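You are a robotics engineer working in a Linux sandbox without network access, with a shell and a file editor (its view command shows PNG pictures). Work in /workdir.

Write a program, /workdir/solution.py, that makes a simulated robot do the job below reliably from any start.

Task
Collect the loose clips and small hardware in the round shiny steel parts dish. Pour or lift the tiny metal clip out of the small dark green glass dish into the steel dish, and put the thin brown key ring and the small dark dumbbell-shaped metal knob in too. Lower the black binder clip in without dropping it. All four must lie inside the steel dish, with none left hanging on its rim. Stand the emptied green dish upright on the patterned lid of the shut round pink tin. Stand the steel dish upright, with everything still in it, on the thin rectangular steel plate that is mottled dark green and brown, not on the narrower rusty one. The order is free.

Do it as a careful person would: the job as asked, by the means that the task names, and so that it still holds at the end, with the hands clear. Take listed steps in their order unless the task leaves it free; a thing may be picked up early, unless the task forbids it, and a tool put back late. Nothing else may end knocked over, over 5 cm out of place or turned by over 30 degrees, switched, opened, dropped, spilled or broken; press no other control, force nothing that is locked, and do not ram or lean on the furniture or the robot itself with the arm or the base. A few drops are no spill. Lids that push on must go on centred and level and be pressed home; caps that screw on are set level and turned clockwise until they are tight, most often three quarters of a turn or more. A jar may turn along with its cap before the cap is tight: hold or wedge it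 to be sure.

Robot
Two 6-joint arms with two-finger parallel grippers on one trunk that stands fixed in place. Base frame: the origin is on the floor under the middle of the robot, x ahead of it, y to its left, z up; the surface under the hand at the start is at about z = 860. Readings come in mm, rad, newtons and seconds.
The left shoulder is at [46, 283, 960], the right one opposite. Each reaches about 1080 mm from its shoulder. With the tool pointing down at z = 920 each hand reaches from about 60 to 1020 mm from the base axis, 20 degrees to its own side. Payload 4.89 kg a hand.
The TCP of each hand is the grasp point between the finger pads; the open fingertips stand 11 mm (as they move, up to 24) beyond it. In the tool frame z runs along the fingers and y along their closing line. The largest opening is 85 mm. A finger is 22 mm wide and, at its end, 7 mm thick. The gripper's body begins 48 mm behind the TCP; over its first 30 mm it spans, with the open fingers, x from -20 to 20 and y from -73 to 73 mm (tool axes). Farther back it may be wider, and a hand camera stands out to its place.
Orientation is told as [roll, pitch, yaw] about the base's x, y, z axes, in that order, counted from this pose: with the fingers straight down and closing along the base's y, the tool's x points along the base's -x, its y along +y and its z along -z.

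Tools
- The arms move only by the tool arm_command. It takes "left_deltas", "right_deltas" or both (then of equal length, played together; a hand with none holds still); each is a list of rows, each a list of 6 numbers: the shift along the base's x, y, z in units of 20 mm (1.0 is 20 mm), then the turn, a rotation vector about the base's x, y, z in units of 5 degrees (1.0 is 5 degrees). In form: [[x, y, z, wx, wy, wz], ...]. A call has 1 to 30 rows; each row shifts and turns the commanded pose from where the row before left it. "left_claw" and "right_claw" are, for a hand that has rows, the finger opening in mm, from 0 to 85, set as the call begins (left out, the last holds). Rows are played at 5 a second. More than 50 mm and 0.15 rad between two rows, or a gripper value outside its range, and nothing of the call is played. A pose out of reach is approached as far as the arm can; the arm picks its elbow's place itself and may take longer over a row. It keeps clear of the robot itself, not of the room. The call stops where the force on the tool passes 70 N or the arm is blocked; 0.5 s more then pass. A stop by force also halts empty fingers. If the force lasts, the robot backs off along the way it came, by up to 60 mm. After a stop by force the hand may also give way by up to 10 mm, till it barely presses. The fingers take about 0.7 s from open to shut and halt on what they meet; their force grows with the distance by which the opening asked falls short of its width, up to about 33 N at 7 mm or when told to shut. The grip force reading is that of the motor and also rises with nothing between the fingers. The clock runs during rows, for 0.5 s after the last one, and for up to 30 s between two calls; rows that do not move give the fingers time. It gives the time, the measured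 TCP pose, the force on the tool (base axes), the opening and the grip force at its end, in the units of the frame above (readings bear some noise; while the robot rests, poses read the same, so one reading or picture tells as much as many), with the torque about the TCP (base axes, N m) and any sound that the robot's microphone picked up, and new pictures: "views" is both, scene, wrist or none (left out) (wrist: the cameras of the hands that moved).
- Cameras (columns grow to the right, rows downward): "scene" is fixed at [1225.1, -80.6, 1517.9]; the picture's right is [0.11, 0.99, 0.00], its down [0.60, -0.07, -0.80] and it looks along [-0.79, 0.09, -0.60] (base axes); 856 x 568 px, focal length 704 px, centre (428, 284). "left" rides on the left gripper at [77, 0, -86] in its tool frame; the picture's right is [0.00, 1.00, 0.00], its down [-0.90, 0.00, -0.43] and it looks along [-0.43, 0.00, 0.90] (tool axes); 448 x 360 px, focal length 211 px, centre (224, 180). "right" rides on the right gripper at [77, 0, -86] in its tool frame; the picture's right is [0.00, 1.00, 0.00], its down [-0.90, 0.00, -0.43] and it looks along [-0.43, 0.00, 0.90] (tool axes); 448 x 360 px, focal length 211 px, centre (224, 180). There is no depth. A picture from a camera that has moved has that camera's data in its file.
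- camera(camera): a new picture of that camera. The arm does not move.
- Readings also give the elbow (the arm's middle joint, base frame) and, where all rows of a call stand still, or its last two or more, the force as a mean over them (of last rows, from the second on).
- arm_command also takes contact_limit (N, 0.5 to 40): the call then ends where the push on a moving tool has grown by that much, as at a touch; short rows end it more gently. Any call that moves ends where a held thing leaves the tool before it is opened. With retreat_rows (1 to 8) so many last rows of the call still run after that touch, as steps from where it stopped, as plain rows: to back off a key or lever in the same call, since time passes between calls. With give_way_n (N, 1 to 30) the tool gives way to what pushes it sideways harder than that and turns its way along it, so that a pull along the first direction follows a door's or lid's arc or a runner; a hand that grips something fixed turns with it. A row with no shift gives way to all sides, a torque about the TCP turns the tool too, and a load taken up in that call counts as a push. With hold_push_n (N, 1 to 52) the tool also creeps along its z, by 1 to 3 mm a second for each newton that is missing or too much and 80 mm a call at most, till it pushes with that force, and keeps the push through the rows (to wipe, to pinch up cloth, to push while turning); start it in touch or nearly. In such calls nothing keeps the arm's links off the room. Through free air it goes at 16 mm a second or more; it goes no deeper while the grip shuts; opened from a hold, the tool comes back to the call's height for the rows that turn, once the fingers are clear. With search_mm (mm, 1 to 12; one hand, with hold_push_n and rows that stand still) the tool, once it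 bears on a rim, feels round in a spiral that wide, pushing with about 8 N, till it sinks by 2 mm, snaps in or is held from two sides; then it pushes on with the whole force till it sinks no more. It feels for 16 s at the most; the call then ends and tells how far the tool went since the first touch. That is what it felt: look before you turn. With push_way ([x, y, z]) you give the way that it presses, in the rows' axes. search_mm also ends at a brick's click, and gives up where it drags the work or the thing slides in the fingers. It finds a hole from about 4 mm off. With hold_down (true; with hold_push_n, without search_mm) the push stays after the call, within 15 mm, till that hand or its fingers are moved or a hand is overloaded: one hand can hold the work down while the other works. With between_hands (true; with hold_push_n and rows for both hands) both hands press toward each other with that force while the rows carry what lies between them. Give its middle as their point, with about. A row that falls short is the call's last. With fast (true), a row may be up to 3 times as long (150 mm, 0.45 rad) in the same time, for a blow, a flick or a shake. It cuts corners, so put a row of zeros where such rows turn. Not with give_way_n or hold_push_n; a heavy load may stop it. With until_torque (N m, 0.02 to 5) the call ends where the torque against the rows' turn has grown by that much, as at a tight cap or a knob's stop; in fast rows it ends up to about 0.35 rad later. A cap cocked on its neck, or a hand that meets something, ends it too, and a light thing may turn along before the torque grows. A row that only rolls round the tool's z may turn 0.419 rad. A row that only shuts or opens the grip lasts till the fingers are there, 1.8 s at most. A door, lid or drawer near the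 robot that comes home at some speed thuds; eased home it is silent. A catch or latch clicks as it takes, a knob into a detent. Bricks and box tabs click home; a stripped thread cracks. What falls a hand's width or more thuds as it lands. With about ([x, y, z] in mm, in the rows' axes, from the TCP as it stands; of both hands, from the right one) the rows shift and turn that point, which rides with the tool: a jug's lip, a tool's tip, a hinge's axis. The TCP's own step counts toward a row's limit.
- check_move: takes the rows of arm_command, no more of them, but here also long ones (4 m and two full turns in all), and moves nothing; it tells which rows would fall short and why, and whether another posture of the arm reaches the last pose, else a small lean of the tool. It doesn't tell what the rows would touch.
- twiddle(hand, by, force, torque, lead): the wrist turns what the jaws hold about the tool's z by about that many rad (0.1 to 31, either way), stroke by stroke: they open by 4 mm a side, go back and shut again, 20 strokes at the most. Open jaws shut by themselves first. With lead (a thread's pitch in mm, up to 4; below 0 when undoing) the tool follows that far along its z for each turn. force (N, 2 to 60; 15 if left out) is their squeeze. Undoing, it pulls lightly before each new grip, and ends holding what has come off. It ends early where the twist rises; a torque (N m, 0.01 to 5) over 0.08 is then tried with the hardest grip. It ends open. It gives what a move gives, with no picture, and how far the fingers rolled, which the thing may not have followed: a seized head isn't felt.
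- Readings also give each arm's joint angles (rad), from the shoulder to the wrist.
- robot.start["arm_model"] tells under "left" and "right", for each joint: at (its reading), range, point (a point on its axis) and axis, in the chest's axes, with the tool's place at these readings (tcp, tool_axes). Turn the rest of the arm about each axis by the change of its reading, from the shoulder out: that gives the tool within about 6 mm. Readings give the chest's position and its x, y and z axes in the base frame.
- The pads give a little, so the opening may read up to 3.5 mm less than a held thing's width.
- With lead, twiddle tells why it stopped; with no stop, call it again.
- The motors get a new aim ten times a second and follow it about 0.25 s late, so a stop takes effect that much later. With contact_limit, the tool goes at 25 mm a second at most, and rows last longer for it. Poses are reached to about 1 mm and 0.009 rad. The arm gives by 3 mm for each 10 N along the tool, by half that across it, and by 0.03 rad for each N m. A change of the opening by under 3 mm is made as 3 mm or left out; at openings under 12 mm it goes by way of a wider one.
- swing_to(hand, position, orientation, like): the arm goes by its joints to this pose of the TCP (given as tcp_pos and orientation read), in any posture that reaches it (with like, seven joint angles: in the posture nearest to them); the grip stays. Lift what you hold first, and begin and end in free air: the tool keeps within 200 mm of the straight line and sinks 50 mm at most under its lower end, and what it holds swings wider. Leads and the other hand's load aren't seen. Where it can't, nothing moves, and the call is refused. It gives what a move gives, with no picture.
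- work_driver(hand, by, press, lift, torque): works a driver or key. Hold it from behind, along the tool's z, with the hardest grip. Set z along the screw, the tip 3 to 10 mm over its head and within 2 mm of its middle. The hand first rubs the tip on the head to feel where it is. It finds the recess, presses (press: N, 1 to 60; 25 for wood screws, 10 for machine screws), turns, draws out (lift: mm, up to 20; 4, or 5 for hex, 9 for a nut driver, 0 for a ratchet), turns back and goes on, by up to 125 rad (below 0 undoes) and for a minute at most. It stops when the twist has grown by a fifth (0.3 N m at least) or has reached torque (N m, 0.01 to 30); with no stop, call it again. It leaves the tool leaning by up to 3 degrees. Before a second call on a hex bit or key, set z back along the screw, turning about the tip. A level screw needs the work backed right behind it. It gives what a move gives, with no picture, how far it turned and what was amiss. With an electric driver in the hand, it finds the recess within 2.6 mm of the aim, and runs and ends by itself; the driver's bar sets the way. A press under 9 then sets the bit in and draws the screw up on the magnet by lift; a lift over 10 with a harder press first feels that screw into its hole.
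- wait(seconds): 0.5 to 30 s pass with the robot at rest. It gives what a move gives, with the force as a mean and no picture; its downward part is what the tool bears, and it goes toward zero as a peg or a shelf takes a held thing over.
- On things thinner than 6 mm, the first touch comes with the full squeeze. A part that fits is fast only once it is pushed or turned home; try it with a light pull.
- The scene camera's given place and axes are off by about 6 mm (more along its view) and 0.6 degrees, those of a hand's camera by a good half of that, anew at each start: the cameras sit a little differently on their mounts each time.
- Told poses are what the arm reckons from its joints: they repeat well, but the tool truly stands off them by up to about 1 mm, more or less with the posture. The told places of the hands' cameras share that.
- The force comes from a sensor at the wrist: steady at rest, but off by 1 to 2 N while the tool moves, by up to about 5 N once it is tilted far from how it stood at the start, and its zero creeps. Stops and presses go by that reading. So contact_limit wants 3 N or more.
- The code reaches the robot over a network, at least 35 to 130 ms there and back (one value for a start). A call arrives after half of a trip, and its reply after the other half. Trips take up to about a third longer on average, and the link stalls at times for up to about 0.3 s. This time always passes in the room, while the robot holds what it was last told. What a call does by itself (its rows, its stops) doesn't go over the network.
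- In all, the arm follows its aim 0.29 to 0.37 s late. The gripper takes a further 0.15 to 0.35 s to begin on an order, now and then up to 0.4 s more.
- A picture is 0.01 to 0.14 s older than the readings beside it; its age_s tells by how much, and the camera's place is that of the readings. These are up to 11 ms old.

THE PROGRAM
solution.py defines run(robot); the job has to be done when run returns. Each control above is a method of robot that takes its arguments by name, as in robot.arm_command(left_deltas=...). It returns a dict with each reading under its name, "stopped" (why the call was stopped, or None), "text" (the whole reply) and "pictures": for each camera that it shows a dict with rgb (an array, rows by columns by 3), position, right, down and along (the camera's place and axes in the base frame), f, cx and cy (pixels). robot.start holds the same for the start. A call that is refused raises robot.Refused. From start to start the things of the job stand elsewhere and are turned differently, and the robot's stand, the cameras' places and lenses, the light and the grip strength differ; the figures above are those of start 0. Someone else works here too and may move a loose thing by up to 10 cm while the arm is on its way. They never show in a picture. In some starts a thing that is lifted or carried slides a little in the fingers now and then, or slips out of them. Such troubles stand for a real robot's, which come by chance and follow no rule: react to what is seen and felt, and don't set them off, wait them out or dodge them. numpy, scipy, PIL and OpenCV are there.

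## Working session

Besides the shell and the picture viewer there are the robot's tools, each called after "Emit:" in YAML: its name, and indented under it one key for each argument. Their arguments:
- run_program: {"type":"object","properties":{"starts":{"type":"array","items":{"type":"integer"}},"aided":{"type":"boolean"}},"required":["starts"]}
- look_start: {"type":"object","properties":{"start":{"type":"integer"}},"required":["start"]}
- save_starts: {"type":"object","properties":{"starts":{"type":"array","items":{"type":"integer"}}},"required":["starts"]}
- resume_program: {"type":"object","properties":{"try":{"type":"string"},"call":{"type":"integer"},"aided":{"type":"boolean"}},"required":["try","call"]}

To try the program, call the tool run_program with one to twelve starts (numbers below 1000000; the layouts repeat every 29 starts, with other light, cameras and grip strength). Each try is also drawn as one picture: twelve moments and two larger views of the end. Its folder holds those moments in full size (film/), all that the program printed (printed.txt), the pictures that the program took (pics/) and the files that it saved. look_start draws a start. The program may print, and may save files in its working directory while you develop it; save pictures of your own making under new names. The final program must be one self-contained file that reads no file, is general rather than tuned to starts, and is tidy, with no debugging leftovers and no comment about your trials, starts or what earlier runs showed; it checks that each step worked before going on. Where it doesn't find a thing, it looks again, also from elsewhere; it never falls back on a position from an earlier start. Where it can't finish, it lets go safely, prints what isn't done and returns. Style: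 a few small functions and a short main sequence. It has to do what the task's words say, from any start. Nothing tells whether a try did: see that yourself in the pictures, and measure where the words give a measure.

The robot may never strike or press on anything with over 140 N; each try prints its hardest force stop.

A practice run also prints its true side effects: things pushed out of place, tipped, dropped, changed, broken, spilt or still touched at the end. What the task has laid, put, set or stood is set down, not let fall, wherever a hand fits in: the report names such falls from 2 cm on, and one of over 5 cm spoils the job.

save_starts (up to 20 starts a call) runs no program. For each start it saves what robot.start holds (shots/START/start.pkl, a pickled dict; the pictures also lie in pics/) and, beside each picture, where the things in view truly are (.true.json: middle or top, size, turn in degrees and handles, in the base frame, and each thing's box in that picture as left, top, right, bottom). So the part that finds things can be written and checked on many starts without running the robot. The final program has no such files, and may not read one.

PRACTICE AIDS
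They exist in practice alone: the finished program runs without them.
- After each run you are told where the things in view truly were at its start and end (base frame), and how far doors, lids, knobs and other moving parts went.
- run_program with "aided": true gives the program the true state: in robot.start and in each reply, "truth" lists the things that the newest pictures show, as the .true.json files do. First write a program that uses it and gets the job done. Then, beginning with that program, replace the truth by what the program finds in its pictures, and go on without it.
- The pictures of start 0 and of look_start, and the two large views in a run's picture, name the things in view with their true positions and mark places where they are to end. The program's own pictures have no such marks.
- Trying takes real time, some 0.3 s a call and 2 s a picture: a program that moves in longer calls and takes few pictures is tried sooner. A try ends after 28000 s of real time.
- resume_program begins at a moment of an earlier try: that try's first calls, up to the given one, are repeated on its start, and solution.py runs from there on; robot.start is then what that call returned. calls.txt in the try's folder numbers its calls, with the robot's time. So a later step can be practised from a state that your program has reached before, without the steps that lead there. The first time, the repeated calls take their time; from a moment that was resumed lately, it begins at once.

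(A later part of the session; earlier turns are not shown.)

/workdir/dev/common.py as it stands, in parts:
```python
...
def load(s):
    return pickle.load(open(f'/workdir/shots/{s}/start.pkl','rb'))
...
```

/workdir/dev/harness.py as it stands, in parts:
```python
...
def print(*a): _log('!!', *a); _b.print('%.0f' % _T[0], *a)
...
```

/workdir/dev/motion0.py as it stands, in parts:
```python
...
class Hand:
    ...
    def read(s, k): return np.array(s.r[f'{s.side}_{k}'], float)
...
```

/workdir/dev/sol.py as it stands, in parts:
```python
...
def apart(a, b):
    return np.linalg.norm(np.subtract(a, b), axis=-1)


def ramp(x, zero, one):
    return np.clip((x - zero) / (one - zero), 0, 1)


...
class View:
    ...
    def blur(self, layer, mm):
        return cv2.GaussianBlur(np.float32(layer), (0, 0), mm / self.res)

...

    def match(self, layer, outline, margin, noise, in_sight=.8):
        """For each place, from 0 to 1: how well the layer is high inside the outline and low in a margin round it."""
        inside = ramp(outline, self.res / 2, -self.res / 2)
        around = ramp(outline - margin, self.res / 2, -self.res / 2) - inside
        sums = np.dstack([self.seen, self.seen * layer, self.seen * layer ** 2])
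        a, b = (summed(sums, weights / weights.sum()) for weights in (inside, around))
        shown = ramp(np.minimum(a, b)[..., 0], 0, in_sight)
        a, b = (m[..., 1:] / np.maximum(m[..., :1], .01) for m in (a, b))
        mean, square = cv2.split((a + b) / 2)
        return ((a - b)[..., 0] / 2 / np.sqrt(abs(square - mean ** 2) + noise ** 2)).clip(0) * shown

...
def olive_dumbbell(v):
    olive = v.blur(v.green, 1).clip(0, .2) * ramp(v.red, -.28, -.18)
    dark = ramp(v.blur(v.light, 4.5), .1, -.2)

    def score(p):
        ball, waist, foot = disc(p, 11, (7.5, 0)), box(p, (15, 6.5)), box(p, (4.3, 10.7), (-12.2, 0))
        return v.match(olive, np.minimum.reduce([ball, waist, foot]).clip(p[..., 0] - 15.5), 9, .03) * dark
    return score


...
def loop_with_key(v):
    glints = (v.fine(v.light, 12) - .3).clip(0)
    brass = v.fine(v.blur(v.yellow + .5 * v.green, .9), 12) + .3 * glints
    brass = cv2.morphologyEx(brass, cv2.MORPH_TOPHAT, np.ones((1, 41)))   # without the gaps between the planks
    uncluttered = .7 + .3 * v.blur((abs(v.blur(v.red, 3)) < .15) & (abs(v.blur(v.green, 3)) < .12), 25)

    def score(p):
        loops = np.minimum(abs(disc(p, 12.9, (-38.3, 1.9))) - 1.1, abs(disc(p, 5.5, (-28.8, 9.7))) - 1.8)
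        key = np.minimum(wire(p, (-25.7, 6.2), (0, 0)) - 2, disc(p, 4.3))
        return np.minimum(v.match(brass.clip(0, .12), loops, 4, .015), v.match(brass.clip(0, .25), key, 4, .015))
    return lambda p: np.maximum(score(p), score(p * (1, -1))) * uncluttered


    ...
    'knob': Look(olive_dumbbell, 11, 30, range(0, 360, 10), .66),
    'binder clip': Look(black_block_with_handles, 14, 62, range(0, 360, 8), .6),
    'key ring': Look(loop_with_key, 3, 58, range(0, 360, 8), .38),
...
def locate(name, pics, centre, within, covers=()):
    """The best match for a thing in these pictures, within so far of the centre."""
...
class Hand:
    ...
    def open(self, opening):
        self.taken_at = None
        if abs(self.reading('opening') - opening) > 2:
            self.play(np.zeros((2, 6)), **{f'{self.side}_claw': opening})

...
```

```bash
cd /workdir/dev; cp sol.py sol_v4.py; python - <<'EOF'
s=open('sol.py').read()
s=s.replace('''    def match(self, layer, outline''','''    def bare(self):
        """The share of bare wood round each place."""
        return self.blur((abs(self.blur(self.red, 3)) < .15) & (abs(self.blur(self.green, 3)) < .12), 25)

    def match(self, layer, outline''')
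s=s.replace('''    uncluttered = .7 + .3 * v.blur((abs(v.blur(v.red, 3)) < .15) & (abs(v.blur(v.green, 3)) < .12), 25)
''','''    uncluttered = .7 + .3 * v.bare()
''')
s=s.replace('''    dark = ramp(v.blur(v.light, 4.5), .1, -.2)
''','''    dark_on_wood = ramp(v.blur(v.light, 4.5), .1, -.2) * (.7 + .3 * ramp(v.bare(), .3, .55))
''')
s=s.replace("9, .03) * dark\n","9, .03) * dark_on_wood\n")
open('sol.py','w').write(s)
EOF
awk 'length>120' sol.py
cat > k_c.py <<'EOF'
import pickle,glob,sys,numpy as np,cv2
from sol import *
cv2.setNumThreads(1)
out=[]
for f in sorted(glob.glob('/tmp/k_*.pkl'))[int(sys.argv[1])::2]:
    r=pickle.load(open(f,'rb'))
    for p in r['pics'].values(): p['tones']=p['tones'].astype(np.float32)
    for name in sys.argv[2:]:
        if name not in r: continue
        k=r[name]; true=k['true'][1]
        for i,c in [k['close']]+k['sweep']:
            s=locate(name,[r['pics'][i]],*c[1:])
            out.append((name,r['run'],'close' if c[2]==100 else 'true' if apart(s.xy,true)<30 else 'false',s.score,i,s.xy,s.angle))
pickle.dump(out,open('/tmp/kc%s.out'%sys.argv[1],'wb'))
EOF
cat > k_d.py <<'EOF'
import pickle,numpy as np
np.set_printoptions(precision=2,suppress=True,linewidth=220)
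o=sum((pickle.load(open('/tmp/kc%s.out'%i,'rb')) for i in '01'),[])
for name in sorted({x[0] for x in o}):
    runs=sorted({x[1] for x in o if x[0]==name}); print(name)
    m={k:np.array([max([x[3] for x in o if x[:3]==(name,r,k)],default=0) for r in runs]) for k in ('close','true','false')}
    for k in m: print(' ',k,np.sort(m[k]))
    print('  margin',np.sort(m['true']-m['false']))
    for x in sorted([x for x in o if x[0]==name and x[2]=='false'],key=lambda x:-x[3])[:8]: print('    false %.2f'%x[3],x[4],np.round(x[5]))
    for x in sorted([x for x in o if x[0]==name and x[2]=='close'],key=lambda x:x[3])[:5]: print('    close %.2f'%x[3],x[4],np.round(x[5]))
EOF
python k_c.py 0 knob 'binder clip' & python k_c.py 1 knob 'binder clip'; wait; python k_d.py
```

```text
binder clip
  close [0.64 0.66 0.67 0.67 0.69 0.7  0.7  0.7  0.7  0.7  0.7  0.71 0.71 0.71 0.71 0.72 0.73 0.73 0.74 0.74 0.74 0.74 0.74 0.75 0.75 0.76 0.76 0.77 0.77 0.77 0.77 0.78 0.79 0.8 ]
  true [0.55 0.58 0.59 0.6  0.6  0.6  0.61 0.61 0.62 0.62 0.62 0.64 0.64 0.64 0.65 0.65 0.65 0.66 0.66 0.66 0.67 0.69 0.69 0.7  0.7  0.71 0.72 0.74 0.74 0.74 0.74 0.74 0.78 0.79]
  false [0.41 0.41 0.41 0.42 0.43 0.43 0.44 0.44 0.44 0.44 0.45 0.45 0.46 0.46 0.46 0.46 0.46 0.47 0.47 0.47 0.47 0.48 0.49 0.49 0.49 0.49 0.49 0.5  0.5  0.51 0.52 0.54 0.54 0.55]
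  margin [0.03 0.05 0.08 0.1  0.12 0.13 0.15 0.15 0.15 0.15 0.16 0.16 0.16 0.16 0.18 0.18 0.2  0.2  0.2  0.2  0.2  0.21 0.21 0.23 0.25 0.26 0.27 0.27 0.29 0.29 0.3  0.3  0.32 0.35]
    false 0.55 015_start112:18 [ 735. -134.]
    false 0.54 019_start332331:15 [770. 152.]
    false 0.54 014_start104:13 [770. 151.]
    false 0.52 017_start560181:18 [ 777. -134.]
    false 0.51 017_start497621:18 [ 776. -182.]
    false 0.50 017_start497621:15 [771. 104.]
    false 0.50 017_start560181:21 [ 694. -522.]
    false 0.50 017_start502873:15 [723. 156.]
    close 0.64 017_start560181:23 [ 562. -414.]
    close 0.66 017_start497621:23 [ 646. -384.]
    close 0.67 015_start114:23 [ 556. -354.]
    close 0.67 014_start104:21 [ 562. -412.]
    close 0.69 014_start101:21 [ 502. -264.]
knob
  close [0.73 0.77 0.77 0.78 0.78 0.78 0.79 0.79 0.79 0.79 0.8  0.8  0.8  0.8  0.8  0.8  0.81 0.81 0.81 0.81 0.81 0.82 0.82 0.82 0.82 0.82 0.82 0.82 0.82 0.82 0.83 0.83 0.85 0.85]
  true [0.68 0.7  0.72 0.74 0.75 0.75 0.75 0.75 0.76 0.77 0.77 0.77 0.77 0.78 0.78 0.78 0.78 0.78 0.79 0.79 0.79 0.8  0.8  0.8  0.8  0.8  0.81 0.81 0.81 0.81 0.82 0.82 0.82 0.84]
  false [0.5  0.5  0.5  0.51 0.51 0.52 0.52 0.53 0.53 0.54 0.54 0.54 0.54 0.54 0.55 0.55 0.55 0.55 0.56 0.56 0.56 0.56 0.57 0.58 0.59 0.59 0.59 0.59 0.6  0.61 0.62 0.63 0.63 0.64]
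  margin [0.06 0.11 0.14 0.15 0.17 0.17 0.18 0.19 0.19 0.19 0.2  0.2  0.21 0.21 0.22 0.22 0.23 0.23 0.23 0.23 0.24 0.24 0.24 0.24 0.25 0.25 0.25 0.26 0.27 0.28 0.29 0.3  0.3  0.31]
    false 0.64 015_start114:16 [ 298. -169.]
    false 0.63 017_start244158:14 [618. 108.]
    false 0.63 014_start108:12 [615. 109.]
    false 0.62 019_start332331:20 [ 615. -280.]
    false 0.61 015_start113:14 [614. 156.]
    false 0.60 014_start103:18 [ 582. -293.]
    false 0.59 017_start53925:20 [ 546. -296.]
    false 0.59 017_start222790:14 [614. 166.]
    close 0.73 017_start804708:36 [717. 102.]
    close 0.77 014_start101:34 [766. 200.]
    close 0.77 017_start920469:36 [716. 102.]
    close 0.78 017_start735593:36 [766. 202.]
    close 0.78 019_start332331:32 [768. 151.]
```

```bash
cd /workdir/dev; sed -i "s/14, 62, range(0, 360, 8), .6)/14, 62, range(0, 360, 8), .58)/" sol.py; grep -n "binder clip': Look" sol.py; cp sol.py ../solution.py; python -c "import ast;ast.parse(open('../solution.py').read())"; python -m pyflakes ../solution.py 2>&1 | head
```

```text
271:    'binder clip': Look(black_block_with_handles, 14, 62, range(0, 360, 8), .58),
python3.13: No module named pyflakes
```

Emit:
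run_program:
  starts: [514460,710385,84102,913938,502313,127547,874431,269811,280339,32390,39119,427082]

```text
start 514460: the program ran to its end; ended at 364 s after 193 calls; force stops 0; side effects: none; picture: runs/020_start514460/film.png
truly, at the start (base frame, mm): binder clip middle [682.0, -239.0, 871.0], turned 73.0 degrees; steel parts dish middle [340.0, -30.0, 881.0], turned -106.0 degrees; metal clip middle [550.0, 200.0, 868.0], turned 90.0 degrees; key ring middle [511.0, -279.0, 864.0], turned -36.0 degrees; metal knob middle [716.0, 151.0, 871.0], turned 90.0 degrees; dark green dish middle [550.0, 200.0, 866.0], turned 90.0 degrees; tin lid middle [682.0, 323.0, 876.0], turned 90.0 degrees; green steel plate middle [654.0, -263.0, 861.0], turned 62.0 degrees; clip jaw middle [547.0, 197.0, 872.0], turned to -0.0 degrees (shut 0.0, open 25.0); scale pan middle [695.0, 25.0, 972.0], slid to 0.0 (shut 0.0, open 20.0); clip handle middle [693.0, -243.0, 873.0], turned to -0.0 degrees (shut 0.0, open 32.0); long bolt middle [711.0, -87.0, 868.0], turned 90.0 degrees; gasket eye middle [757.0, -126.0, 871.0], turned 88.0 degrees; round steel block middle [692.0, 101.0, 877.0], turned 90.0 degrees; spring scale middle [716.0, 23.0, 904.0], turned 84.0 degrees; thin white lead middle [777.0, -106.0, 868.0]
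truly, at the end (base frame, mm): binder clip middle [664.0, -235.0, 885.0], turned 1.0 degrees; steel parts dish middle [650.0, -264.0, 883.0], turned -104.0 degrees; metal clip middle [648.0, -292.0, 879.0], turned 53.0 degrees; key ring middle [621.0, -270.0, 880.0], turned 94.0 degrees; metal knob middle [676.0, -287.0, 887.0], turned 90.0 degrees; dark green dish middle [681.0, 325.0, 885.0], turned 89.0 degrees; tin lid middle [682.0, 323.0, 876.0], turned 90.0 degrees; green steel plate middle [654.0, -263.0, 861.0], turned 62.0 degrees; red test plug middle [605.0, 645.0, 963.0], turned 90.0 degrees; black power test lead middle [629.0, 482.0, 883.0]; hinge leaf middle [638.0, -488.0, 862.0], turned 76.0 degrees; figure-eight plug middle [650.0, -600.0, 897.0], turned 90.0 degrees; hinge leaf middle [650.0, -452.0, 862.0], turned 98.0 degrees; hinge leaf middle [651.0, -524.0, 862.0], turned 110.0 degrees; supply switch middle [669.0, 616.0, 908.0], turned to -12.0 degrees (shut -12.0, open 12.0); 12 volt supply middle [635.0, 684.0, 905.0], turned 0.0 degrees
truly, parts that move: clip jaw turns from 0 (shut) to 25 (open) degrees: -0 at the start, -0 to -0 on the way, -0 at the end; scale pan slides from 0 (shut) to 20 (open) mm: 0 at the start, 0 to 0 on the way, 0 at the end; clip handle turns from 0 (shut) to 32 (open) degrees: -0 at the start, -0 to -0 on the way, -0 at the end; supply switch turns from -12 (shut) to 12 (open) degrees: -12 at the start, -12 to -12 on the way, -12 at the end; home key slides from 0 (shut) to 1 (open) mm: -0 at the start, -0 to -0 on the way, -0 at the end; zoom in key slides from 0 (shut) to 1 (open) mm: -0 at the start, -0 to -0 on the way, -0 at the end; preset store key slides from 0 (shut) to 1 (open) mm: -0 at the start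, -0 to -0 on the way, -0 at the end; blue up key slides from 0 (shut) to 1 (open) mm: -0 at the start, -0 to -0 on the way, -0 at the end
All done.

start 710385: the program ran to its end; ended at 373 s after 193 calls; force stops 0; side effects: none; picture: runs/020_start710385/film.png
truly, at the start (base frame, mm): binder clip middle [573.0, -369.0, 871.0], turned -68.0 degrees; steel parts dish middle [454.0, -31.0, 881.0], turned -30.0 degrees; metal clip middle [550.0, 200.0, 868.0], turned 90.0 degrees; key ring middle [426.0, -291.0, 864.0], turned 146.0 degrees; metal knob middle [716.0, 151.0, 871.0], turned 90.0 degrees; dark green dish middle [550.0, 200.0, 866.0], turned 90.0 degrees; tin lid middle [682.0, 323.0, 876.0], turned 90.0 degrees; green steel plate middle [579.0, -333.0, 861.0], turned -79.0 degrees; clip jaw middle [547.0, 197.0, 872.0], turned to -0.0 degrees (shut 0.0, open 25.0); scale pan middle [695.0, 25.0, 972.0], slid to 0.0 (shut 0.0, open 20.0); round tin middle [682.0, 323.0, 869.0], turned 90.0 degrees; round steel block middle [692.0, 101.0, 877.0], turned 90.0 degrees; spring scale middle [716.0, 23.0, 904.0], turned 84.0 degrees; black power test lead middle [629.0, 482.0, 883.0]; clip handle middle [562.0, -374.0, 873.0], turned to -0.0 degrees (shut 0.0, open 32.0); wrapped cable hank middle [779.0, 225.0, 882.0], turned 90.0 degrees
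truly, at the end (base frame, mm): binder clip middle [585.0, -306.0, 885.0], turned 6.0 degrees; steel parts dish middle [577.0, -333.0, 883.0], turned -26.0 degrees; metal clip middle [574.0, -362.0, 879.0], turned 52.0 degrees; key ring middle [544.0, -341.0, 880.0], turned 100.0 degrees; metal knob middle [602.0, -358.0, 887.0], turned 94.0 degrees; dark green dish middle [683.0, 323.0, 885.0], turned 91.0 degrees; tin lid middle [682.0, 323.0, 876.0], turned 90.0 degrees; green steel plate middle [579.0, -333.0, 861.0], turned -79.0 degrees; clip jaw middle [570.0, -363.0, 883.0], turned to -0.0 degrees (shut 0.0, open 25.0); black power test lead middle [629.0, 482.0, 883.0]; clip handle middle [586.0, -318.0, 887.0], turned to -0.0 degrees (shut 0.0, open 32.0); hinge leaf middle [638.0, -488.0, 862.0], turned 76.0 degrees; hinge leaf middle [650.0, -452.0, 862.0], turned 98.0 degrees; hinge leaf middle [651.0, -524.0, 862.0], turned 110.0 degrees; 12 volt supply middle [635.0, 684.0, 905.0], turned 0.0 degrees; round tin middle [682.0, 323.0, 869.0], turned 90.0 degrees
truly, parts that move: clip jaw turns from 0 (shut) to 25 (open) degrees: -0 at the start, -0 to -0 on the way, -0 at the end; scale pan slides from 0 (shut) to 20 (open) mm: 0 at the start, 0 to 0 on the way, 0 at the end; clip handle turns from 0 (shut) to 32 (open) degrees: -0 at the start, -0 to -0 on the way, -0 at the end; supply switch turns from -12 (shut) to 12 (open) degrees: -12 at the start, -12 to -12 on the way, -12 at the end; up key slides from 0 (shut) to 1 (open) mm: -0 at the start, -0 to -0 on the way, -0 at the end; preset store key slides from 0 (shut) to 1 (open) mm: -0 at the start, -0 to -0 on the way, -0 at the end; right key slides from 0 (shut) to 1 (open) mm: -0 at the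 start, -0 to -0 on the way, -0 at the end; home key slides from 0 (shut) to 1 (open) mm: -0 at the start, -0 to -0 on the way, -0 at the end
All done.

start 84102: the program ran to its end; ended at 371 s after 193 calls; force stops 0; side effects: none; picture: runs/020_start84102/film.png
truly, at the start (base frame, mm): binder clip middle [508.0, -431.0, 871.0], turned -5.0 degrees; steel parts dish middle [358.0, -26.0, 881.0], turned 51.0 degrees; metal clip middle [500.0, 150.0, 868.0], turned 90.0 degrees; key ring middle [440.0, -260.0, 864.0], turned 124.0 degrees; metal knob middle [666.0, 101.0, 871.0], turned 90.0 degrees; dark green dish middle [500.0, 150.0, 866.0], turned 90.0 degrees; tin lid middle [632.0, 273.0, 876.0], turned 90.0 degrees; green steel plate middle [479.0, -409.0, 861.0], turned -16.0 degrees; scale pan middle [645.0, -25.0, 972.0], slid to 0.0 (shut 0.0, open 20.0); long bolt middle [661.0, -137.0, 868.0], turned 90.0 degrees; clip jaw middle [497.0, 147.0, 872.0], turned to -0.0 degrees (shut 0.0, open 25.0); gasket eye middle [707.0, -176.0, 871.0], turned 88.0 degrees; spring scale middle [666.0, -27.0, 904.0], turned 84.0 degrees; clip handle middle [507.0, -443.0, 873.0], turned to -0.0 degrees (shut 0.0, open 32.0); thin white lead middle [727.0, -156.0, 868.0]; thin white lead middle [730.0, -155.0, 868.0]
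truly, at the end (base frame, mm): binder clip middle [490.0, -379.0, 885.0], turned 1.0 degrees; steel parts dish middle [479.0, -407.0, 883.0], turned 51.0 degrees; metal clip middle [473.0, -434.0, 879.0], turned 49.0 degrees; key ring middle [446.0, -410.0, 880.0], turned 92.0 degrees; metal knob middle [500.0, -430.0, 887.0], turned 89.0 degrees; dark green dish middle [632.0, 274.0, 885.0], turned 90.0 degrees; tin lid middle [632.0, 273.0, 876.0], turned 90.0 degrees; green steel plate middle [479.0, -409.0, 861.0], turned -16.0 degrees; clip jaw middle [469.0, -434.0, 883.0], turned to -0.0 degrees (shut 0.0, open 25.0); clip handle middle [490.0, -391.0, 887.0], turned to -0.0 degrees (shut 0.0, open 32.0); red test plug middle [555.0, 595.0, 963.0], turned 90.0 degrees; black power test lead middle [579.0, 432.0, 883.0]; supply switch middle [619.0, 566.0, 908.0], turned to -12.0 degrees (shut -12.0, open 12.0); hinge leaf middle [588.0, -538.0, 862.0], turned 76.0 degrees; 12 volt supply middle [585.0, 634.0, 905.0], turned 0.0 degrees; hinge leaf middle [600.0, -502.0, 862.0], turned 98.0 degrees
truly, parts that move: scale pan slides from 0 (shut) to 20 (open) mm: 0 at the start, 0 to 0 on the way, 0 at the end; clip jaw turns from 0 (shut) to 25 (open) degrees: -0 at the start, -0 to -0 on the way, -0 at the end; clip handle turns from 0 (shut) to 32 (open) degrees: -0 at the start, -0 to 0.2 on the way, -0 at the end; supply switch turns from -12 (shut) to 12 (open) degrees: -12 at the start, -12 to -12 on the way, -12 at the end; right key slides from 0 (shut) to 1 (open) mm: -0 at the start, -0 to -0 on the way, -0 at the end; up key slides from 0 (shut) to 1 (open) mm: -0 at the start, -0 to -0 on the way, -0 at the end; home key slides from 0 (shut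) to 1 (open) mm: -0 at the start, -0 to -0 on the way, -0 at the end; zoom in key slides from 0 (shut) to 1 (open) mm: -0 at the start, -0 to -0 on the way, -0 at the end
All done.

start 913938: the program ran to its end; ended at 394 s after 196 calls; force stops 0; side effects: none; picture: runs/020_start913938/film.png
truly, at the start (base frame, mm): binder clip middle [748.0, -333.0, 871.0], turned 17.0 degrees; steel parts dish middle [399.0, 139.0, 881.0], turned -127.0 degrees; metal clip middle [600.0, 250.0, 868.0], turned 90.0 degrees; key ring middle [373.0, -131.0, 864.0], turned 3.0 degrees; metal knob middle [766.0, 201.0, 871.0], turned 90.0 degrees; dark green dish middle [600.0, 250.0, 866.0], turned 90.0 degrees; tin lid middle [732.0, 373.0, 876.0], turned 90.0 degrees; green steel plate middle [713.0, -323.0, 861.0], turned 6.0 degrees; clip jaw middle [597.0, 247.0, 872.0], turned to -0.0 degrees (shut 0.0, open 25.0); round tin middle [732.0, 373.0, 869.0], turned 90.0 degrees; black power test lead middle [679.0, 532.0, 883.0]; scale pan middle [745.0, 75.0, 972.0], slid to 0.0 (shut 0.0, open 20.0); red test plug middle [655.0, 695.0, 963.0], turned 90.0 degrees; round steel block middle [742.0, 151.0, 877.0], turned 90.0 degrees; long bolt middle [761.0, -37.0, 868.0], turned 90.0 degrees; spring scale middle [766.0, 73.0, 904.0], turned 84.0 degrees
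truly, at the end (base frame, mm): binder clip middle [724.0, -294.0, 885.0], turned 0.0 degrees; steel parts dish middle [713.0, -321.0, 883.0], turned -128.0 degrees; metal clip middle [708.0, -349.0, 879.0], turned 46.0 degrees; key ring middle [680.0, -323.0, 880.0], turned 91.0 degrees; metal knob middle [734.0, -344.0, 887.0], turned 87.0 degrees; dark green dish middle [733.0, 373.0, 885.0], turned 90.0 degrees; tin lid middle [732.0, 373.0, 876.0], turned 90.0 degrees; green steel plate middle [713.0, -323.0, 861.0], turned 6.0 degrees; black power test lead middle [679.0, 532.0, 883.0]; figure-eight plug middle [700.0, -550.0, 897.0], turned 90.0 degrees; hinge leaf middle [688.0, -438.0, 862.0], turned 76.0 degrees; hinge leaf middle [701.0, -474.0, 862.0], turned 110.0 degrees; hinge leaf middle [700.0, -402.0, 862.0], turned 98.0 degrees; clip jaw middle [704.0, -348.0, 883.0], turned to -0.0 degrees (shut 0.0, open 25.0)
truly, parts that move: clip jaw turns from 0 (shut) to 25 (open) degrees: -0 at the start, -0 to -0 on the way, -0 at the end; scale pan slides from 0 (shut) to 20 (open) mm: 0 at the start, 0 to 0 on the way, 0 at the end; supply switch turns from -12 (shut) to 12 (open) degrees: -12 at the start, -12 to -12 on the way, -12 at the end; clip handle turns from 0 (shut) to 32 (open) degrees: -0 at the start, -0 to -0 on the way, -0 at the end; preset store key slides from 0 (shut) to 1 (open) mm: -0 at the start, -0 to -0 on the way, -0 at the end; up key slides from 0 (shut) to 1 (open) mm: -0 at the start, -0 to -0 on the way, -0 at the end; right key slides from 0 (shut) to 1 (open) mm: -0 at the start, -0 to -0 on the way, -0 at the end; home key slides from 0 (shut) to 1 (open) mm: -0 at the start, -0 to -0 on the way, -0 at the end
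All done.

start 502313: the program ran to its end; ended at 365 s after 195 calls; force stops 0; side effects: none; picture: runs/020_start502313/film.png
truly, at the start (base frame, mm): binder clip middle [504.0, -281.0, 871.0], turned 86.0 degrees; steel parts dish middle [372.0, 43.0, 881.0], turned -124.0 degrees; metal clip middle [550.0, 200.0, 868.0], turned 90.0 degrees; key ring middle [431.0, -107.0, 864.0], turned -180.0 degrees; metal knob middle [716.0, 151.0, 871.0], turned 90.0 degrees; dark green dish middle [550.0, 200.0, 866.0], turned 90.0 degrees; tin lid middle [682.0, 323.0, 876.0], turned 90.0 degrees; green steel plate middle [482.0, -311.0, 861.0], turned 75.0 degrees; round tin middle [682.0, 323.0, 869.0], turned 90.0 degrees; black power test lead middle [629.0, 482.0, 883.0]; clip jaw middle [547.0, 197.0, 872.0], turned to -0.0 degrees (shut 0.0, open 25.0); clip handle middle [516.0, -282.0, 873.0], turned to -0.0 degrees (shut 0.0, open 32.0); red test plug middle [605.0, 645.0, 963.0], turned 90.0 degrees; scale pan middle [695.0, 25.0, 972.0], slid to 0.0 (shut 0.0, open 20.0); supply switch middle [669.0, 616.0, 908.0], turned to -12.0 degrees (shut -12.0, open 12.0); wrapped cable hank middle [779.0, 225.0, 882.0], turned 90.0 degrees
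truly, at the end (base frame, mm): binder clip middle [500.0, -282.0, 885.0], turned -4.0 degrees; steel parts dish middle [485.0, -311.0, 883.0], turned -128.0 degrees; metal clip middle [477.0, -336.0, 879.0], turned 43.0 degrees; key ring middle [454.0, -310.0, 880.0], turned 88.0 degrees; metal knob middle [505.0, -336.0, 887.0], turned 85.0 degrees; dark green dish middle [684.0, 325.0, 885.0], turned 91.0 degrees; tin lid middle [682.0, 323.0, 876.0], turned 90.0 degrees; green steel plate middle [482.0, -311.0, 861.0], turned 75.0 degrees; clip jaw middle [473.0, -336.0, 883.0], turned to -0.0 degrees (shut 0.0, open 25.0); clip handle middle [499.0, -294.0, 887.0], turned to -0.0 degrees (shut 0.0, open 32.0); red test plug middle [605.0, 645.0, 963.0], turned 90.0 degrees; black power test lead middle [629.0, 482.0, 883.0]; hinge leaf middle [638.0, -488.0, 862.0], turned 76.0 degrees; hinge leaf middle [650.0, -452.0, 862.0], turned 98.0 degrees; hinge leaf middle [651.0, -524.0, 862.0], turned 110.0 degrees; supply switch middle [669.0, 616.0, 908.0], turned to -12.0 degrees (shut -12.0, open 12.0)
truly, parts that move: clip jaw turns from 0 (shut) to 25 (open) degrees: -0 at the start, -0 to -0 on the way, -0 at the end; clip handle turns from 0 (shut) to 32 (open) degrees: -0 at the start, -0 to -0 on the way, -0 at the end; scale pan slides from 0 (shut) to 20 (open) mm: 0 at the start, 0 to 0 on the way, 0 at the end; supply switch turns from -12 (shut) to 12 (open) degrees: -12 at the start, -12 to -12 on the way, -12 at the end; up key slides from 0 (shut) to 1 (open) mm: -0 at the start, -0 to -0 on the way, -0 at the end; preset store key slides from 0 (shut) to 1 (open) mm: -0 at the start, -0 to -0 on the way, -0 at the end; right key slides from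 0 (shut) to 1 (open) mm: -0 at the start, -0 to -0 on the way, -0 at the end; home key slides from 0 (shut) to 1 (open) mm: -0 at the start, -0 to -0 on the way, -0 at the end
All done.

start 127547: the program ran to its end; ended at 351 s after 193 calls; force stops 0; side effects: none; picture: runs/020_start127547/film.png
truly, at the start (base frame, mm): binder clip middle [481.0, -246.0, 871.0], turned 131.0 degrees; steel parts dish middle [289.0, 136.0, 881.0], turned 164.0 degrees; metal clip middle [500.0, 250.0, 868.0], turned 90.0 degrees; key ring middle [478.0, 89.0, 864.0], turned 111.0 degrees; metal knob middle [666.0, 201.0, 871.0], turned 90.0 degrees; dark green dish middle [500.0, 250.0, 866.0], turned 90.0 degrees; tin lid middle [632.0, 373.0, 876.0], turned 90.0 degrees; green steel plate middle [487.0, -282.0, 861.0], turned 120.0 degrees; scale pan middle [645.0, 75.0, 972.0], slid to 0.0 (shut 0.0, open 20.0); clip handle middle [490.0, -238.0, 873.0], turned to -0.0 degrees (shut 0.0, open 32.0); long bolt middle [661.0, -37.0, 868.0], turned 90.0 degrees; spring scale middle [666.0, 73.0, 904.0], turned 84.0 degrees; round tin middle [632.0, 373.0, 869.0], turned 90.0 degrees; black power test lead middle [579.0, 532.0, 883.0]; gasket eye middle [707.0, -76.0, 871.0], turned 88.0 degrees; clip jaw middle [497.0, 247.0, 872.0], turned to -0.0 degrees (shut 0.0, open 25.0)
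truly, at the end (base frame, mm): binder clip middle [500.0, -254.0, 885.0], turned -1.0 degrees; steel parts dish middle [487.0, -281.0, 883.0], turned 162.0 degrees; metal clip middle [482.0, -309.0, 879.0], turned 48.0 degrees; key ring middle [455.0, -285.0, 880.0], turned 91.0 degrees; metal knob middle [510.0, -307.0, 887.0], turned 87.0 degrees; dark green dish middle [633.0, 374.0, 885.0], turned 91.0 degrees; tin lid middle [632.0, 373.0, 876.0], turned 90.0 degrees; green steel plate middle [487.0, -282.0, 861.0], turned 120.0 degrees; clip jaw middle [478.0, -309.0, 883.0], turned to -0.0 degrees (shut 0.0, open 25.0); black power test lead middle [579.0, 532.0, 883.0]; red test plug middle [555.0, 695.0, 963.0], turned 90.0 degrees; clip handle middle [500.0, -265.0, 887.0], turned to -0.0 degrees (shut 0.0, open 32.0); hinge leaf middle [588.0, -438.0, 862.0], turned 76.0 degrees; hinge leaf middle [601.0, -474.0, 862.0], turned 110.0 degrees; hinge leaf middle [600.0, -402.0, 862.0], turned 98.0 degrees; supply switch middle [619.0, 666.0, 908.0], turned to -12.0 degrees (shut -12.0, open 12.0)
truly, parts that move: scale pan slides from 0 (shut) to 20 (open) mm: 0 at the start, 0 to 0 on the way, 0 at the end; clip handle turns from 0 (shut) to 32 (open) degrees: -0 at the start, -0 to -0 on the way, -0 at the end; clip jaw turns from 0 (shut) to 25 (open) degrees: -0 at the start, -0 to -0 on the way, -0 at the end; supply switch turns from -12 (shut) to 12 (open) degrees: -12 at the start, -12 to -12 on the way, -12 at the end; blue up key slides from 0 (shut) to 1 (open) mm: -0 at the start, -0 to -0 on the way, -0 at the end; blue right key slides from 0 (shut) to 1 (open) mm: -0 at the start, -0 to -0 on the way, -0 at the end; preset store key slides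 from 0 (shut) to 1 (open) mm: -0 at the start, -0 to -0 on the way, -0 at the end; up key slides from 0 (shut) to 1 (open) mm: -0 at the start, -0 to -0 on the way, -0 at the end
All done.

start 874431: the program ran to its end; ended at 374 s after 196 calls; force stops 0; side effects: none; picture: runs/020_start874431/film.png
truly, at the start (base frame, mm): binder clip middle [641.0, -339.0, 871.0], turned 24.0 degrees; steel parts dish middle [346.0, 153.0, 881.0], turned 113.0 degrees; metal clip middle [550.0, 200.0, 868.0], turned 90.0 degrees; key ring middle [376.0, -205.0, 864.0], turned 172.0 degrees; metal knob middle [716.0, 151.0, 871.0], turned 90.0 degrees; dark green dish middle [550.0, 200.0, 866.0], turned 90.0 degrees; tin lid middle [682.0, 323.0, 876.0], turned 90.0 degrees; green steel plate middle [605.0, -333.0, 861.0], turned 12.0 degrees; scale pan middle [695.0, 25.0, 972.0], slid to 0.0 (shut 0.0, open 20.0); clip jaw middle [547.0, 197.0, 872.0], turned to -0.0 degrees (shut 0.0, open 25.0); long bolt middle [711.0, -87.0, 868.0], turned 90.0 degrees; spring scale middle [716.0, 23.0, 904.0], turned 84.0 degrees; gasket eye middle [757.0, -126.0, 871.0], turned 88.0 degrees; round tin middle [682.0, 323.0, 869.0], turned 90.0 degrees; thin white lead middle [777.0, -106.0, 868.0]; black power test lead middle [629.0, 482.0, 883.0]
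truly, at the end (base frame, mm): binder clip middle [617.0, -302.0, 885.0], turned 0.0 degrees; steel parts dish middle [607.0, -330.0, 883.0], turned 113.0 degrees; metal clip middle [602.0, -359.0, 879.0], turned 48.0 degrees; key ring middle [573.0, -335.0, 880.0], turned 91.0 degrees; metal knob middle [629.0, -356.0, 887.0], turned 88.0 degrees; dark green dish middle [683.0, 325.0, 885.0], turned 90.0 degrees; tin lid middle [682.0, 323.0, 876.0], turned 90.0 degrees; green steel plate middle [605.0, -333.0, 861.0], turned 12.0 degrees; red test plug middle [605.0, 645.0, 963.0], turned 90.0 degrees; clip jaw middle [597.0, -359.0, 883.0], turned to -0.0 degrees (shut 0.0, open 25.0); black power test lead middle [629.0, 482.0, 883.0]; hinge leaf middle [638.0, -488.0, 862.0], turned 76.0 degrees; clip handle middle [617.0, -313.0, 887.0], turned to -0.0 degrees (shut 0.0, open 32.0); figure-eight plug middle [650.0, -600.0, 897.0], turned 90.0 degrees; hinge leaf middle [650.0, -452.0, 862.0], turned 98.0 degrees; hinge leaf middle [651.0, -524.0, 862.0], turned 110.0 degrees
truly, parts that move: scale pan slides from 0 (shut) to 20 (open) mm: 0 at the start, 0 to 0 on the way, 0 at the end; clip jaw turns from 0 (shut) to 25 (open) degrees: -0 at the start, -0 to -0 on the way, -0 at the end; clip handle turns from 0 (shut) to 32 (open) degrees: -0 at the start, -0 to -0 on the way, -0 at the end; supply switch turns from -12 (shut) to 12 (open) degrees: -12 at the start, -12 to -12 on the way, -12 at the end; home key slides from 0 (shut) to 1 (open) mm: -0 at the start, -0 to -0 on the way, -0 at the end; blue up key slides from 0 (shut) to 1 (open) mm: -0 at the start, -0 to -0 on the way, -0 at the end
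All done.

start 269811: the program ran to its end; ended at 377 s after 195 calls; force stops 0; side effects: none; picture: runs/020_start269811/film.png
truly, at the start (base frame, mm): binder clip middle [560.0, -281.0, 871.0], turned 102.0 degrees; steel parts dish middle [388.0, 55.0, 881.0], turned 83.0 degrees; metal clip middle [550.0, 200.0, 868.0], turned 90.0 degrees; key ring middle [454.0, -174.0, 864.0], turned -67.0 degrees; metal knob middle [716.0, 151.0, 871.0], turned 90.0 degrees; dark green dish middle [550.0, 200.0, 866.0], turned 90.0 degrees; tin lid middle [682.0, 323.0, 876.0], turned 90.0 degrees; green steel plate middle [547.0, -315.0, 861.0], turned 91.0 degrees; scale pan middle [695.0, 25.0, 972.0], slid to 0.0 (shut 0.0, open 20.0); clip jaw middle [547.0, 197.0, 872.0], turned to -0.0 degrees (shut 0.0, open 25.0); clip handle middle [571.0, -278.0, 873.0], turned to -0.0 degrees (shut 0.0, open 32.0); long bolt middle [711.0, -87.0, 868.0], turned 90.0 degrees; spring scale middle [716.0, 23.0, 904.0], turned 84.0 degrees; gasket eye middle [757.0, -126.0, 871.0], turned 88.0 degrees; round steel block middle [692.0, 101.0, 877.0], turned 90.0 degrees; round tin middle [682.0, 323.0, 869.0], turned 90.0 degrees
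truly, at the end (base frame, mm): binder clip middle [564.0, -289.0, 885.0], turned -5.0 degrees; steel parts dish middle [550.0, -317.0, 883.0], turned 78.0 degrees; metal clip middle [544.0, -344.0, 879.0], turned 44.0 degrees; key ring middle [516.0, -319.0, 880.0], turned 86.0 degrees; metal knob middle [572.0, -342.0, 887.0], turned 84.0 degrees; dark green dish middle [684.0, 324.0, 885.0], turned 91.0 degrees; tin lid middle [682.0, 323.0, 876.0], turned 90.0 degrees; green steel plate middle [547.0, -315.0, 861.0], turned 91.0 degrees; clip jaw middle [540.0, -343.0, 883.0], turned to -0.0 degrees (shut 0.0, open 25.0); clip handle middle [563.0, -300.0, 887.0], turned to -0.0 degrees (shut 0.0, open 32.0); black power test lead middle [629.0, 482.0, 883.0]; hinge leaf middle [638.0, -488.0, 862.0], turned 76.0 degrees; hinge leaf middle [650.0, -452.0, 862.0], turned 98.0 degrees; hinge leaf middle [651.0, -524.0, 862.0], turned 110.0 degrees; round tin middle [682.0, 323.0, 869.0], turned 90.0 degrees
truly, parts that move: scale pan slides from 0 (shut) to 20 (open) mm: 0 at the start, 0 to 0 on the way, 0 at the end; clip jaw turns from 0 (shut) to 25 (open) degrees: -0 at the start, -0 to -0 on the way, -0 at the end; clip handle turns from 0 (shut) to 32 (open) degrees: -0 at the start, -0 to 0.1 on the way, -0 at the end; supply switch turns from -12 (shut) to 12 (open) degrees: -12 at the start, -12 to -12 on the way, -12 at the end; home key slides from 0 (shut) to 1 (open) mm: -0 at the start, -0 to -0 on the way, -0 at the end
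All done.

start 280339: the program ran to its end; ended at 370 s after 195 calls; force stops 0; side effects: none; picture: runs/020_start280339/film.png
truly, at the start (base frame, mm): binder clip middle [526.0, -224.0, 871.0], turned -75.0 degrees; steel parts dish middle [375.0, 110.0, 881.0], turned 25.0 degrees; metal clip middle [550.0, 200.0, 868.0], turned 90.0 degrees; key ring middle [500.0, -334.0, 864.0], turned 171.0 degrees; metal knob middle [716.0, 151.0, 871.0], turned 90.0 degrees; dark green dish middle [550.0, 200.0, 866.0], turned 90.0 degrees; tin lid middle [682.0, 323.0, 876.0], turned 90.0 degrees; green steel plate middle [537.0, -189.0, 861.0], turned -86.0 degrees; clip handle middle [515.0, -227.0, 873.0], turned to -0.0 degrees (shut 0.0, open 32.0); clip jaw middle [547.0, 197.0, 872.0], turned to -0.0 degrees (shut 0.0, open 25.0); black power test lead middle [629.0, 482.0, 883.0]; round tin middle [682.0, 323.0, 869.0], turned 90.0 degrees; scale pan middle [695.0, 25.0, 972.0], slid to 0.0 (shut 0.0, open 20.0); red test plug middle [605.0, 645.0, 963.0], turned 90.0 degrees; long bolt middle [711.0, -87.0, 868.0], turned 90.0 degrees; gasket eye middle [757.0, -126.0, 871.0], turned 88.0 degrees
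truly, at the end (base frame, mm): binder clip middle [548.0, -158.0, 885.0], turned 0.0 degrees; steel parts dish middle [537.0, -189.0, 883.0], turned 26.0 degrees; metal clip middle [531.0, -215.0, 879.0], turned 51.0 degrees; key ring middle [504.0, -190.0, 880.0], turned 92.0 degrees; metal knob middle [559.0, -213.0, 887.0], turned 89.0 degrees; dark green dish middle [681.0, 324.0, 885.0], turned 89.0 degrees; tin lid middle [682.0, 323.0, 876.0], turned 90.0 degrees; green steel plate middle [537.0, -189.0, 861.0], turned -86.0 degrees; black power test lead middle [629.0, 482.0, 883.0]; hinge leaf middle [638.0, -488.0, 862.0], turned 76.0 degrees; figure-eight plug middle [650.0, -600.0, 897.0], turned 90.0 degrees; hinge leaf middle [650.0, -452.0, 862.0], turned 98.0 degrees; clip jaw middle [527.0, -215.0, 883.0], turned to -0.0 degrees (shut 0.0, open 25.0); hinge leaf middle [651.0, -524.0, 862.0], turned 110.0 degrees; clip handle middle [548.0, -170.0, 887.0], turned to -0.0 degrees (shut 0.0, open 32.0); mains plug middle [583.0, -790.0, 930.0], turned 90.0 degrees
truly, parts that move: clip handle turns from 0 (shut) to 32 (open) degrees: -0 at the start, -0 to -0 on the way, -0 at the end; clip jaw turns from 0 (shut) to 25 (open) degrees: -0 at the start, -0 to -0 on the way, -0 at the end; scale pan slides from 0 (shut) to 20 (open) mm: 0 at the start, 0 to 0 on the way, 0 at the end; supply switch turns from -12 (shut) to 12 (open) degrees: -12 at the start, -12 to -12 on the way, -12 at the end; preset store key slides from 0 (shut) to 1 (open) mm: -0 at the start, -0 to -0 on the way, -0 at the end; right key slides from 0 (shut) to 1 (open) mm: -0 at the start, -0 to -0 on the way, -0 at the end; home key slides from 0 (shut) to 1 (open) mm: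 -0 at the start, -0 to -0 on the way, -0 at the end
All done.

start 32390: the program ran to its end; ended at 362 s after 195 calls; force stops 0; side effects: none; picture: runs/020_start32390/film.png
truly, at the start (base frame, mm): binder clip middle [578.0, -166.0, 871.0], turned 48.0 degrees; steel parts dish middle [331.0, 128.0, 881.0], turned 34.0 degrees; metal clip middle [500.0, 250.0, 868.0], turned 90.0 degrees; key ring middle [378.0, -97.0, 864.0], turned -106.0 degrees; metal knob middle [666.0, 201.0, 871.0], turned 90.0 degrees; dark green dish middle [500.0, 250.0, 866.0], turned 90.0 degrees; tin lid middle [632.0, 373.0, 876.0], turned 90.0 degrees; green steel plate middle [543.0, -176.0, 861.0], turned 37.0 degrees; round tin middle [632.0, 373.0, 869.0], turned 90.0 degrees; clip jaw middle [497.0, 247.0, 872.0], turned to -0.0 degrees (shut 0.0, open 25.0); clip handle middle [587.0, -174.0, 873.0], turned to -0.0 degrees (shut 0.0, open 32.0); black power test lead middle [579.0, 532.0, 883.0]; scale pan middle [645.0, 75.0, 972.0], slid to 0.0 (shut 0.0, open 20.0); round steel block middle [642.0, 151.0, 877.0], turned 90.0 degrees; wrapped cable hank middle [729.0, 275.0, 882.0], turned 90.0 degrees; long bolt middle [661.0, -37.0, 868.0], turned 90.0 degrees
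truly, at the end (base frame, mm): binder clip middle [558.0, -149.0, 885.0], turned -2.0 degrees; steel parts dish middle [544.0, -175.0, 883.0], turned 31.0 degrees; metal clip middle [539.0, -204.0, 879.0], turned 46.0 degrees; key ring middle [512.0, -180.0, 880.0], turned 88.0 degrees; metal knob middle [566.0, -201.0, 887.0], turned 86.0 degrees; dark green dish middle [632.0, 374.0, 885.0], turned 90.0 degrees; tin lid middle [632.0, 373.0, 876.0], turned 90.0 degrees; green steel plate middle [543.0, -176.0, 861.0], turned 37.0 degrees; black power test lead middle [579.0, 532.0, 883.0]; figure-eight plug middle [600.0, -550.0, 897.0], turned 90.0 degrees; hinge leaf middle [588.0, -438.0, 862.0], turned 76.0 degrees; hinge leaf middle [601.0, -474.0, 862.0], turned 110.0 degrees; hinge leaf middle [600.0, -402.0, 862.0], turned 98.0 degrees; mains plug middle [533.0, -740.0, 930.0], turned 90.0 degrees; round tin middle [632.0, 373.0, 869.0], turned 90.0 degrees; clip jaw middle [535.0, -204.0, 883.0], turned to -0.0 degrees (shut 0.0, open 25.0)
truly, parts that move: clip jaw turns from 0 (shut) to 25 (open) degrees: -0 at the start, -0 to -0 on the way, -0 at the end; clip handle turns from 0 (shut) to 32 (open) degrees: -0 at the start, -0 to -0 on the way, -0 at the end; scale pan slides from 0 (shut) to 20 (open) mm: 0 at the start, 0 to 0 on the way, 0 at the end; supply switch turns from -12 (shut) to 12 (open) degrees: -12 at the start, -12 to -12 on the way, -12 at the end; home key slides from 0 (shut) to 1 (open) mm: -0 at the start, -0 to -0 on the way, -0 at the end; zoom in key slides from 0 (shut) to 1 (open) mm: -0 at the start, -0 to -0 on the way, -0 at the end
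All done.

start 39119: the program ran to its end; ended at 378 s after 195 calls; force stops 0; side effects: none; picture: runs/020_start39119/film.png
truly, at the start (base frame, mm): binder clip middle [564.0, -356.0, 871.0], turned -95.0 degrees; steel parts dish middle [378.0, 4.0, 881.0], turned 113.0 degrees; metal clip middle [550.0, 200.0, 868.0], turned 90.0 degrees; key ring middle [301.0, -162.0, 864.0], turned 43.0 degrees; metal knob middle [716.0, 151.0, 871.0], turned 90.0 degrees; dark green dish middle [550.0, 200.0, 866.0], turned 90.0 degrees; tin lid middle [682.0, 323.0, 876.0], turned 90.0 degrees; green steel plate middle [586.0, -327.0, 861.0], turned -107.0 degrees; clip handle middle [552.0, -355.0, 873.0], turned to -0.0 degrees (shut 0.0, open 32.0); round tin middle [682.0, 323.0, 869.0], turned 90.0 degrees; clip jaw middle [547.0, 197.0, 872.0], turned to -0.0 degrees (shut 0.0, open 25.0); black power test lead middle [629.0, 482.0, 883.0]; hinge leaf middle [650.0, -452.0, 862.0], turned 98.0 degrees; hinge leaf middle [638.0, -488.0, 862.0], turned 76.0 degrees; gasket eye middle [757.0, -126.0, 871.0], turned 88.0 degrees; long bolt middle [711.0, -87.0, 868.0], turned 90.0 degrees
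truly, at the end (base frame, mm): binder clip middle [599.0, -303.0, 885.0], turned -1.0 degrees; steel parts dish middle [587.0, -328.0, 883.0], turned 112.0 degrees; metal clip middle [582.0, -357.0, 879.0], turned 48.0 degrees; key ring middle [556.0, -331.0, 880.0], turned 93.0 degrees; metal knob middle [611.0, -353.0, 887.0], turned 88.0 degrees; dark green dish middle [683.0, 324.0, 885.0], turned 91.0 degrees; tin lid middle [682.0, 323.0, 876.0], turned 90.0 degrees; green steel plate middle [586.0, -327.0, 861.0], turned -107.0 degrees; clip jaw middle [578.0, -357.0, 883.0], turned to -0.0 degrees (shut 0.0, open 25.0); black power test lead middle [629.0, 482.0, 883.0]; clip handle middle [599.0, -315.0, 887.0], turned to -0.0 degrees (shut 0.0, open 32.0); hinge leaf middle [638.0, -488.0, 862.0], turned 76.0 degrees; figure-eight plug middle [650.0, -600.0, 897.0], turned 90.0 degrees; hinge leaf middle [650.0, -452.0, 862.0], turned 98.0 degrees; hinge leaf middle [651.0, -524.0, 862.0], turned 110.0 degrees; mains plug middle [583.0, -790.0, 930.0], turned 90.0 degrees
truly, parts that move: clip handle turns from 0 (shut) to 32 (open) degrees: -0 at the start, -0 to -0 on the way, -0 at the end; clip jaw turns from 0 (shut) to 25 (open) degrees: -0 at the start, -0 to -0 on the way, -0 at the end; scale pan slides from 0 (shut) to 20 (open) mm: 0 at the start, 0 to 0 on the way, 0 at the end; supply switch turns from -12 (shut) to 12 (open) degrees: -12 at the start, -12 to -12 on the way, -12 at the end; up key slides from 0 (shut) to 1 (open) mm: -0 at the start, -0 to -0 on the way, -0 at the end; preset store key slides from 0 (shut) to 1 (open) mm: -0 at the start, -0 to -0 on the way, -0 at the end; right key slides from 0 (shut) to 1 (open) mm: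 -0 at the start, -0 to -0 on the way, -0 at the end; home key slides from 0 (shut) to 1 (open) mm: -0 at the start, -0 to -0 on the way, -0 at the end
All done.

start 427082: the program ran to its end; ended at 386 s after 197 calls; force stops 0; side effects: none; picture: runs/020_start427082/film.png
truly, at the start (base frame, mm): binder clip middle [701.0, -425.0, 871.0], turned 19.0 degrees; steel parts dish middle [343.0, 126.0, 881.0], turned -175.0 degrees; metal clip middle [550.0, 150.0, 868.0], turned 90.0 degrees; key ring middle [518.0, -400.0, 864.0], turned -167.0 degrees; metal knob middle [716.0, 101.0, 871.0], turned 90.0 degrees; dark green dish middle [550.0, 150.0, 866.0], turned 90.0 degrees; tin lid middle [682.0, 273.0, 876.0], turned 90.0 degrees; green steel plate middle [665.0, -417.0, 861.0], turned 8.0 degrees; clip jaw middle [547.0, 147.0, 872.0], turned to -0.0 degrees (shut 0.0, open 25.0); scale pan middle [695.0, -25.0, 972.0], slid to 0.0 (shut 0.0, open 20.0); round tin middle [682.0, 273.0, 869.0], turned 90.0 degrees; long bolt middle [711.0, -137.0, 868.0], turned 90.0 degrees; black power test lead middle [629.0, 432.0, 883.0]; spring scale middle [716.0, -27.0, 904.0], turned 84.0 degrees; gasket eye middle [757.0, -176.0, 871.0], turned 88.0 degrees; thin white lead middle [777.0, -156.0, 868.0]
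truly, at the end (base frame, mm): binder clip middle [678.0, -389.0, 885.0], turned -2.0 degrees; steel parts dish middle [664.0, -418.0, 883.0], turned -177.0 degrees; metal clip middle [657.0, -446.0, 879.0], turned 46.0 degrees; key ring middle [630.0, -424.0, 880.0], turned 89.0 degrees; metal knob middle [685.0, -443.0, 887.0], turned 86.0 degrees; dark green dish middle [682.0, 274.0, 885.0], turned 89.0 degrees; tin lid middle [682.0, 273.0, 876.0], turned 90.0 degrees; green steel plate middle [665.0, -417.0, 861.0], turned 8.0 degrees; black power test lead middle [629.0, 432.0, 883.0]; clip jaw middle [653.0, -446.0, 883.0], turned to -0.0 degrees (shut 0.0, open 25.0); hinge leaf middle [638.0, -538.0, 862.0], turned 76.0 degrees; hinge leaf middle [650.0, -502.0, 862.0], turned 98.0 degrees; hinge leaf middle [651.0, -574.0, 862.0], turned 110.0 degrees; clip handle middle [677.0, -401.0, 887.0], turned to -0.0 degrees (shut 0.0, open 32.0); figure-eight plug middle [650.0, -650.0, 897.0], turned 90.0 degrees
truly, parts that move: clip jaw turns from 0 (shut) to 25 (open) degrees: -0 at the start, -0 to -0 on the way, -0 at the end; scale pan slides from 0 (shut) to 20 (open) mm: 0 at the start, 0 to 0 on the way, 0 at the end; supply switch turns from -12 (shut) to 12 (open) degrees: -12 at the start, -12 to -12 on the way, -12 at the end; clip handle turns from 0 (shut) to 32 (open) degrees: -0 at the start, -0 to -0 on the way, -0 at the end; up key slides from 0 (shut) to 1 (open) mm: -0 at the start, -0 to -0 on the way, -0 at the end; right key slides from 0 (shut) to 1 (open) mm: -0 at the start, -0 to -0 on the way, -0 at the end; preset store key slides from 0 (shut) to 1 (open) mm: -0 at the start, -0 to -0 on the way, -0 at the end; home key slides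 from 0 (shut) to 1 (open) mm: -0 at the start, -0 to -0 on the way, -0 at the end
All done.
```

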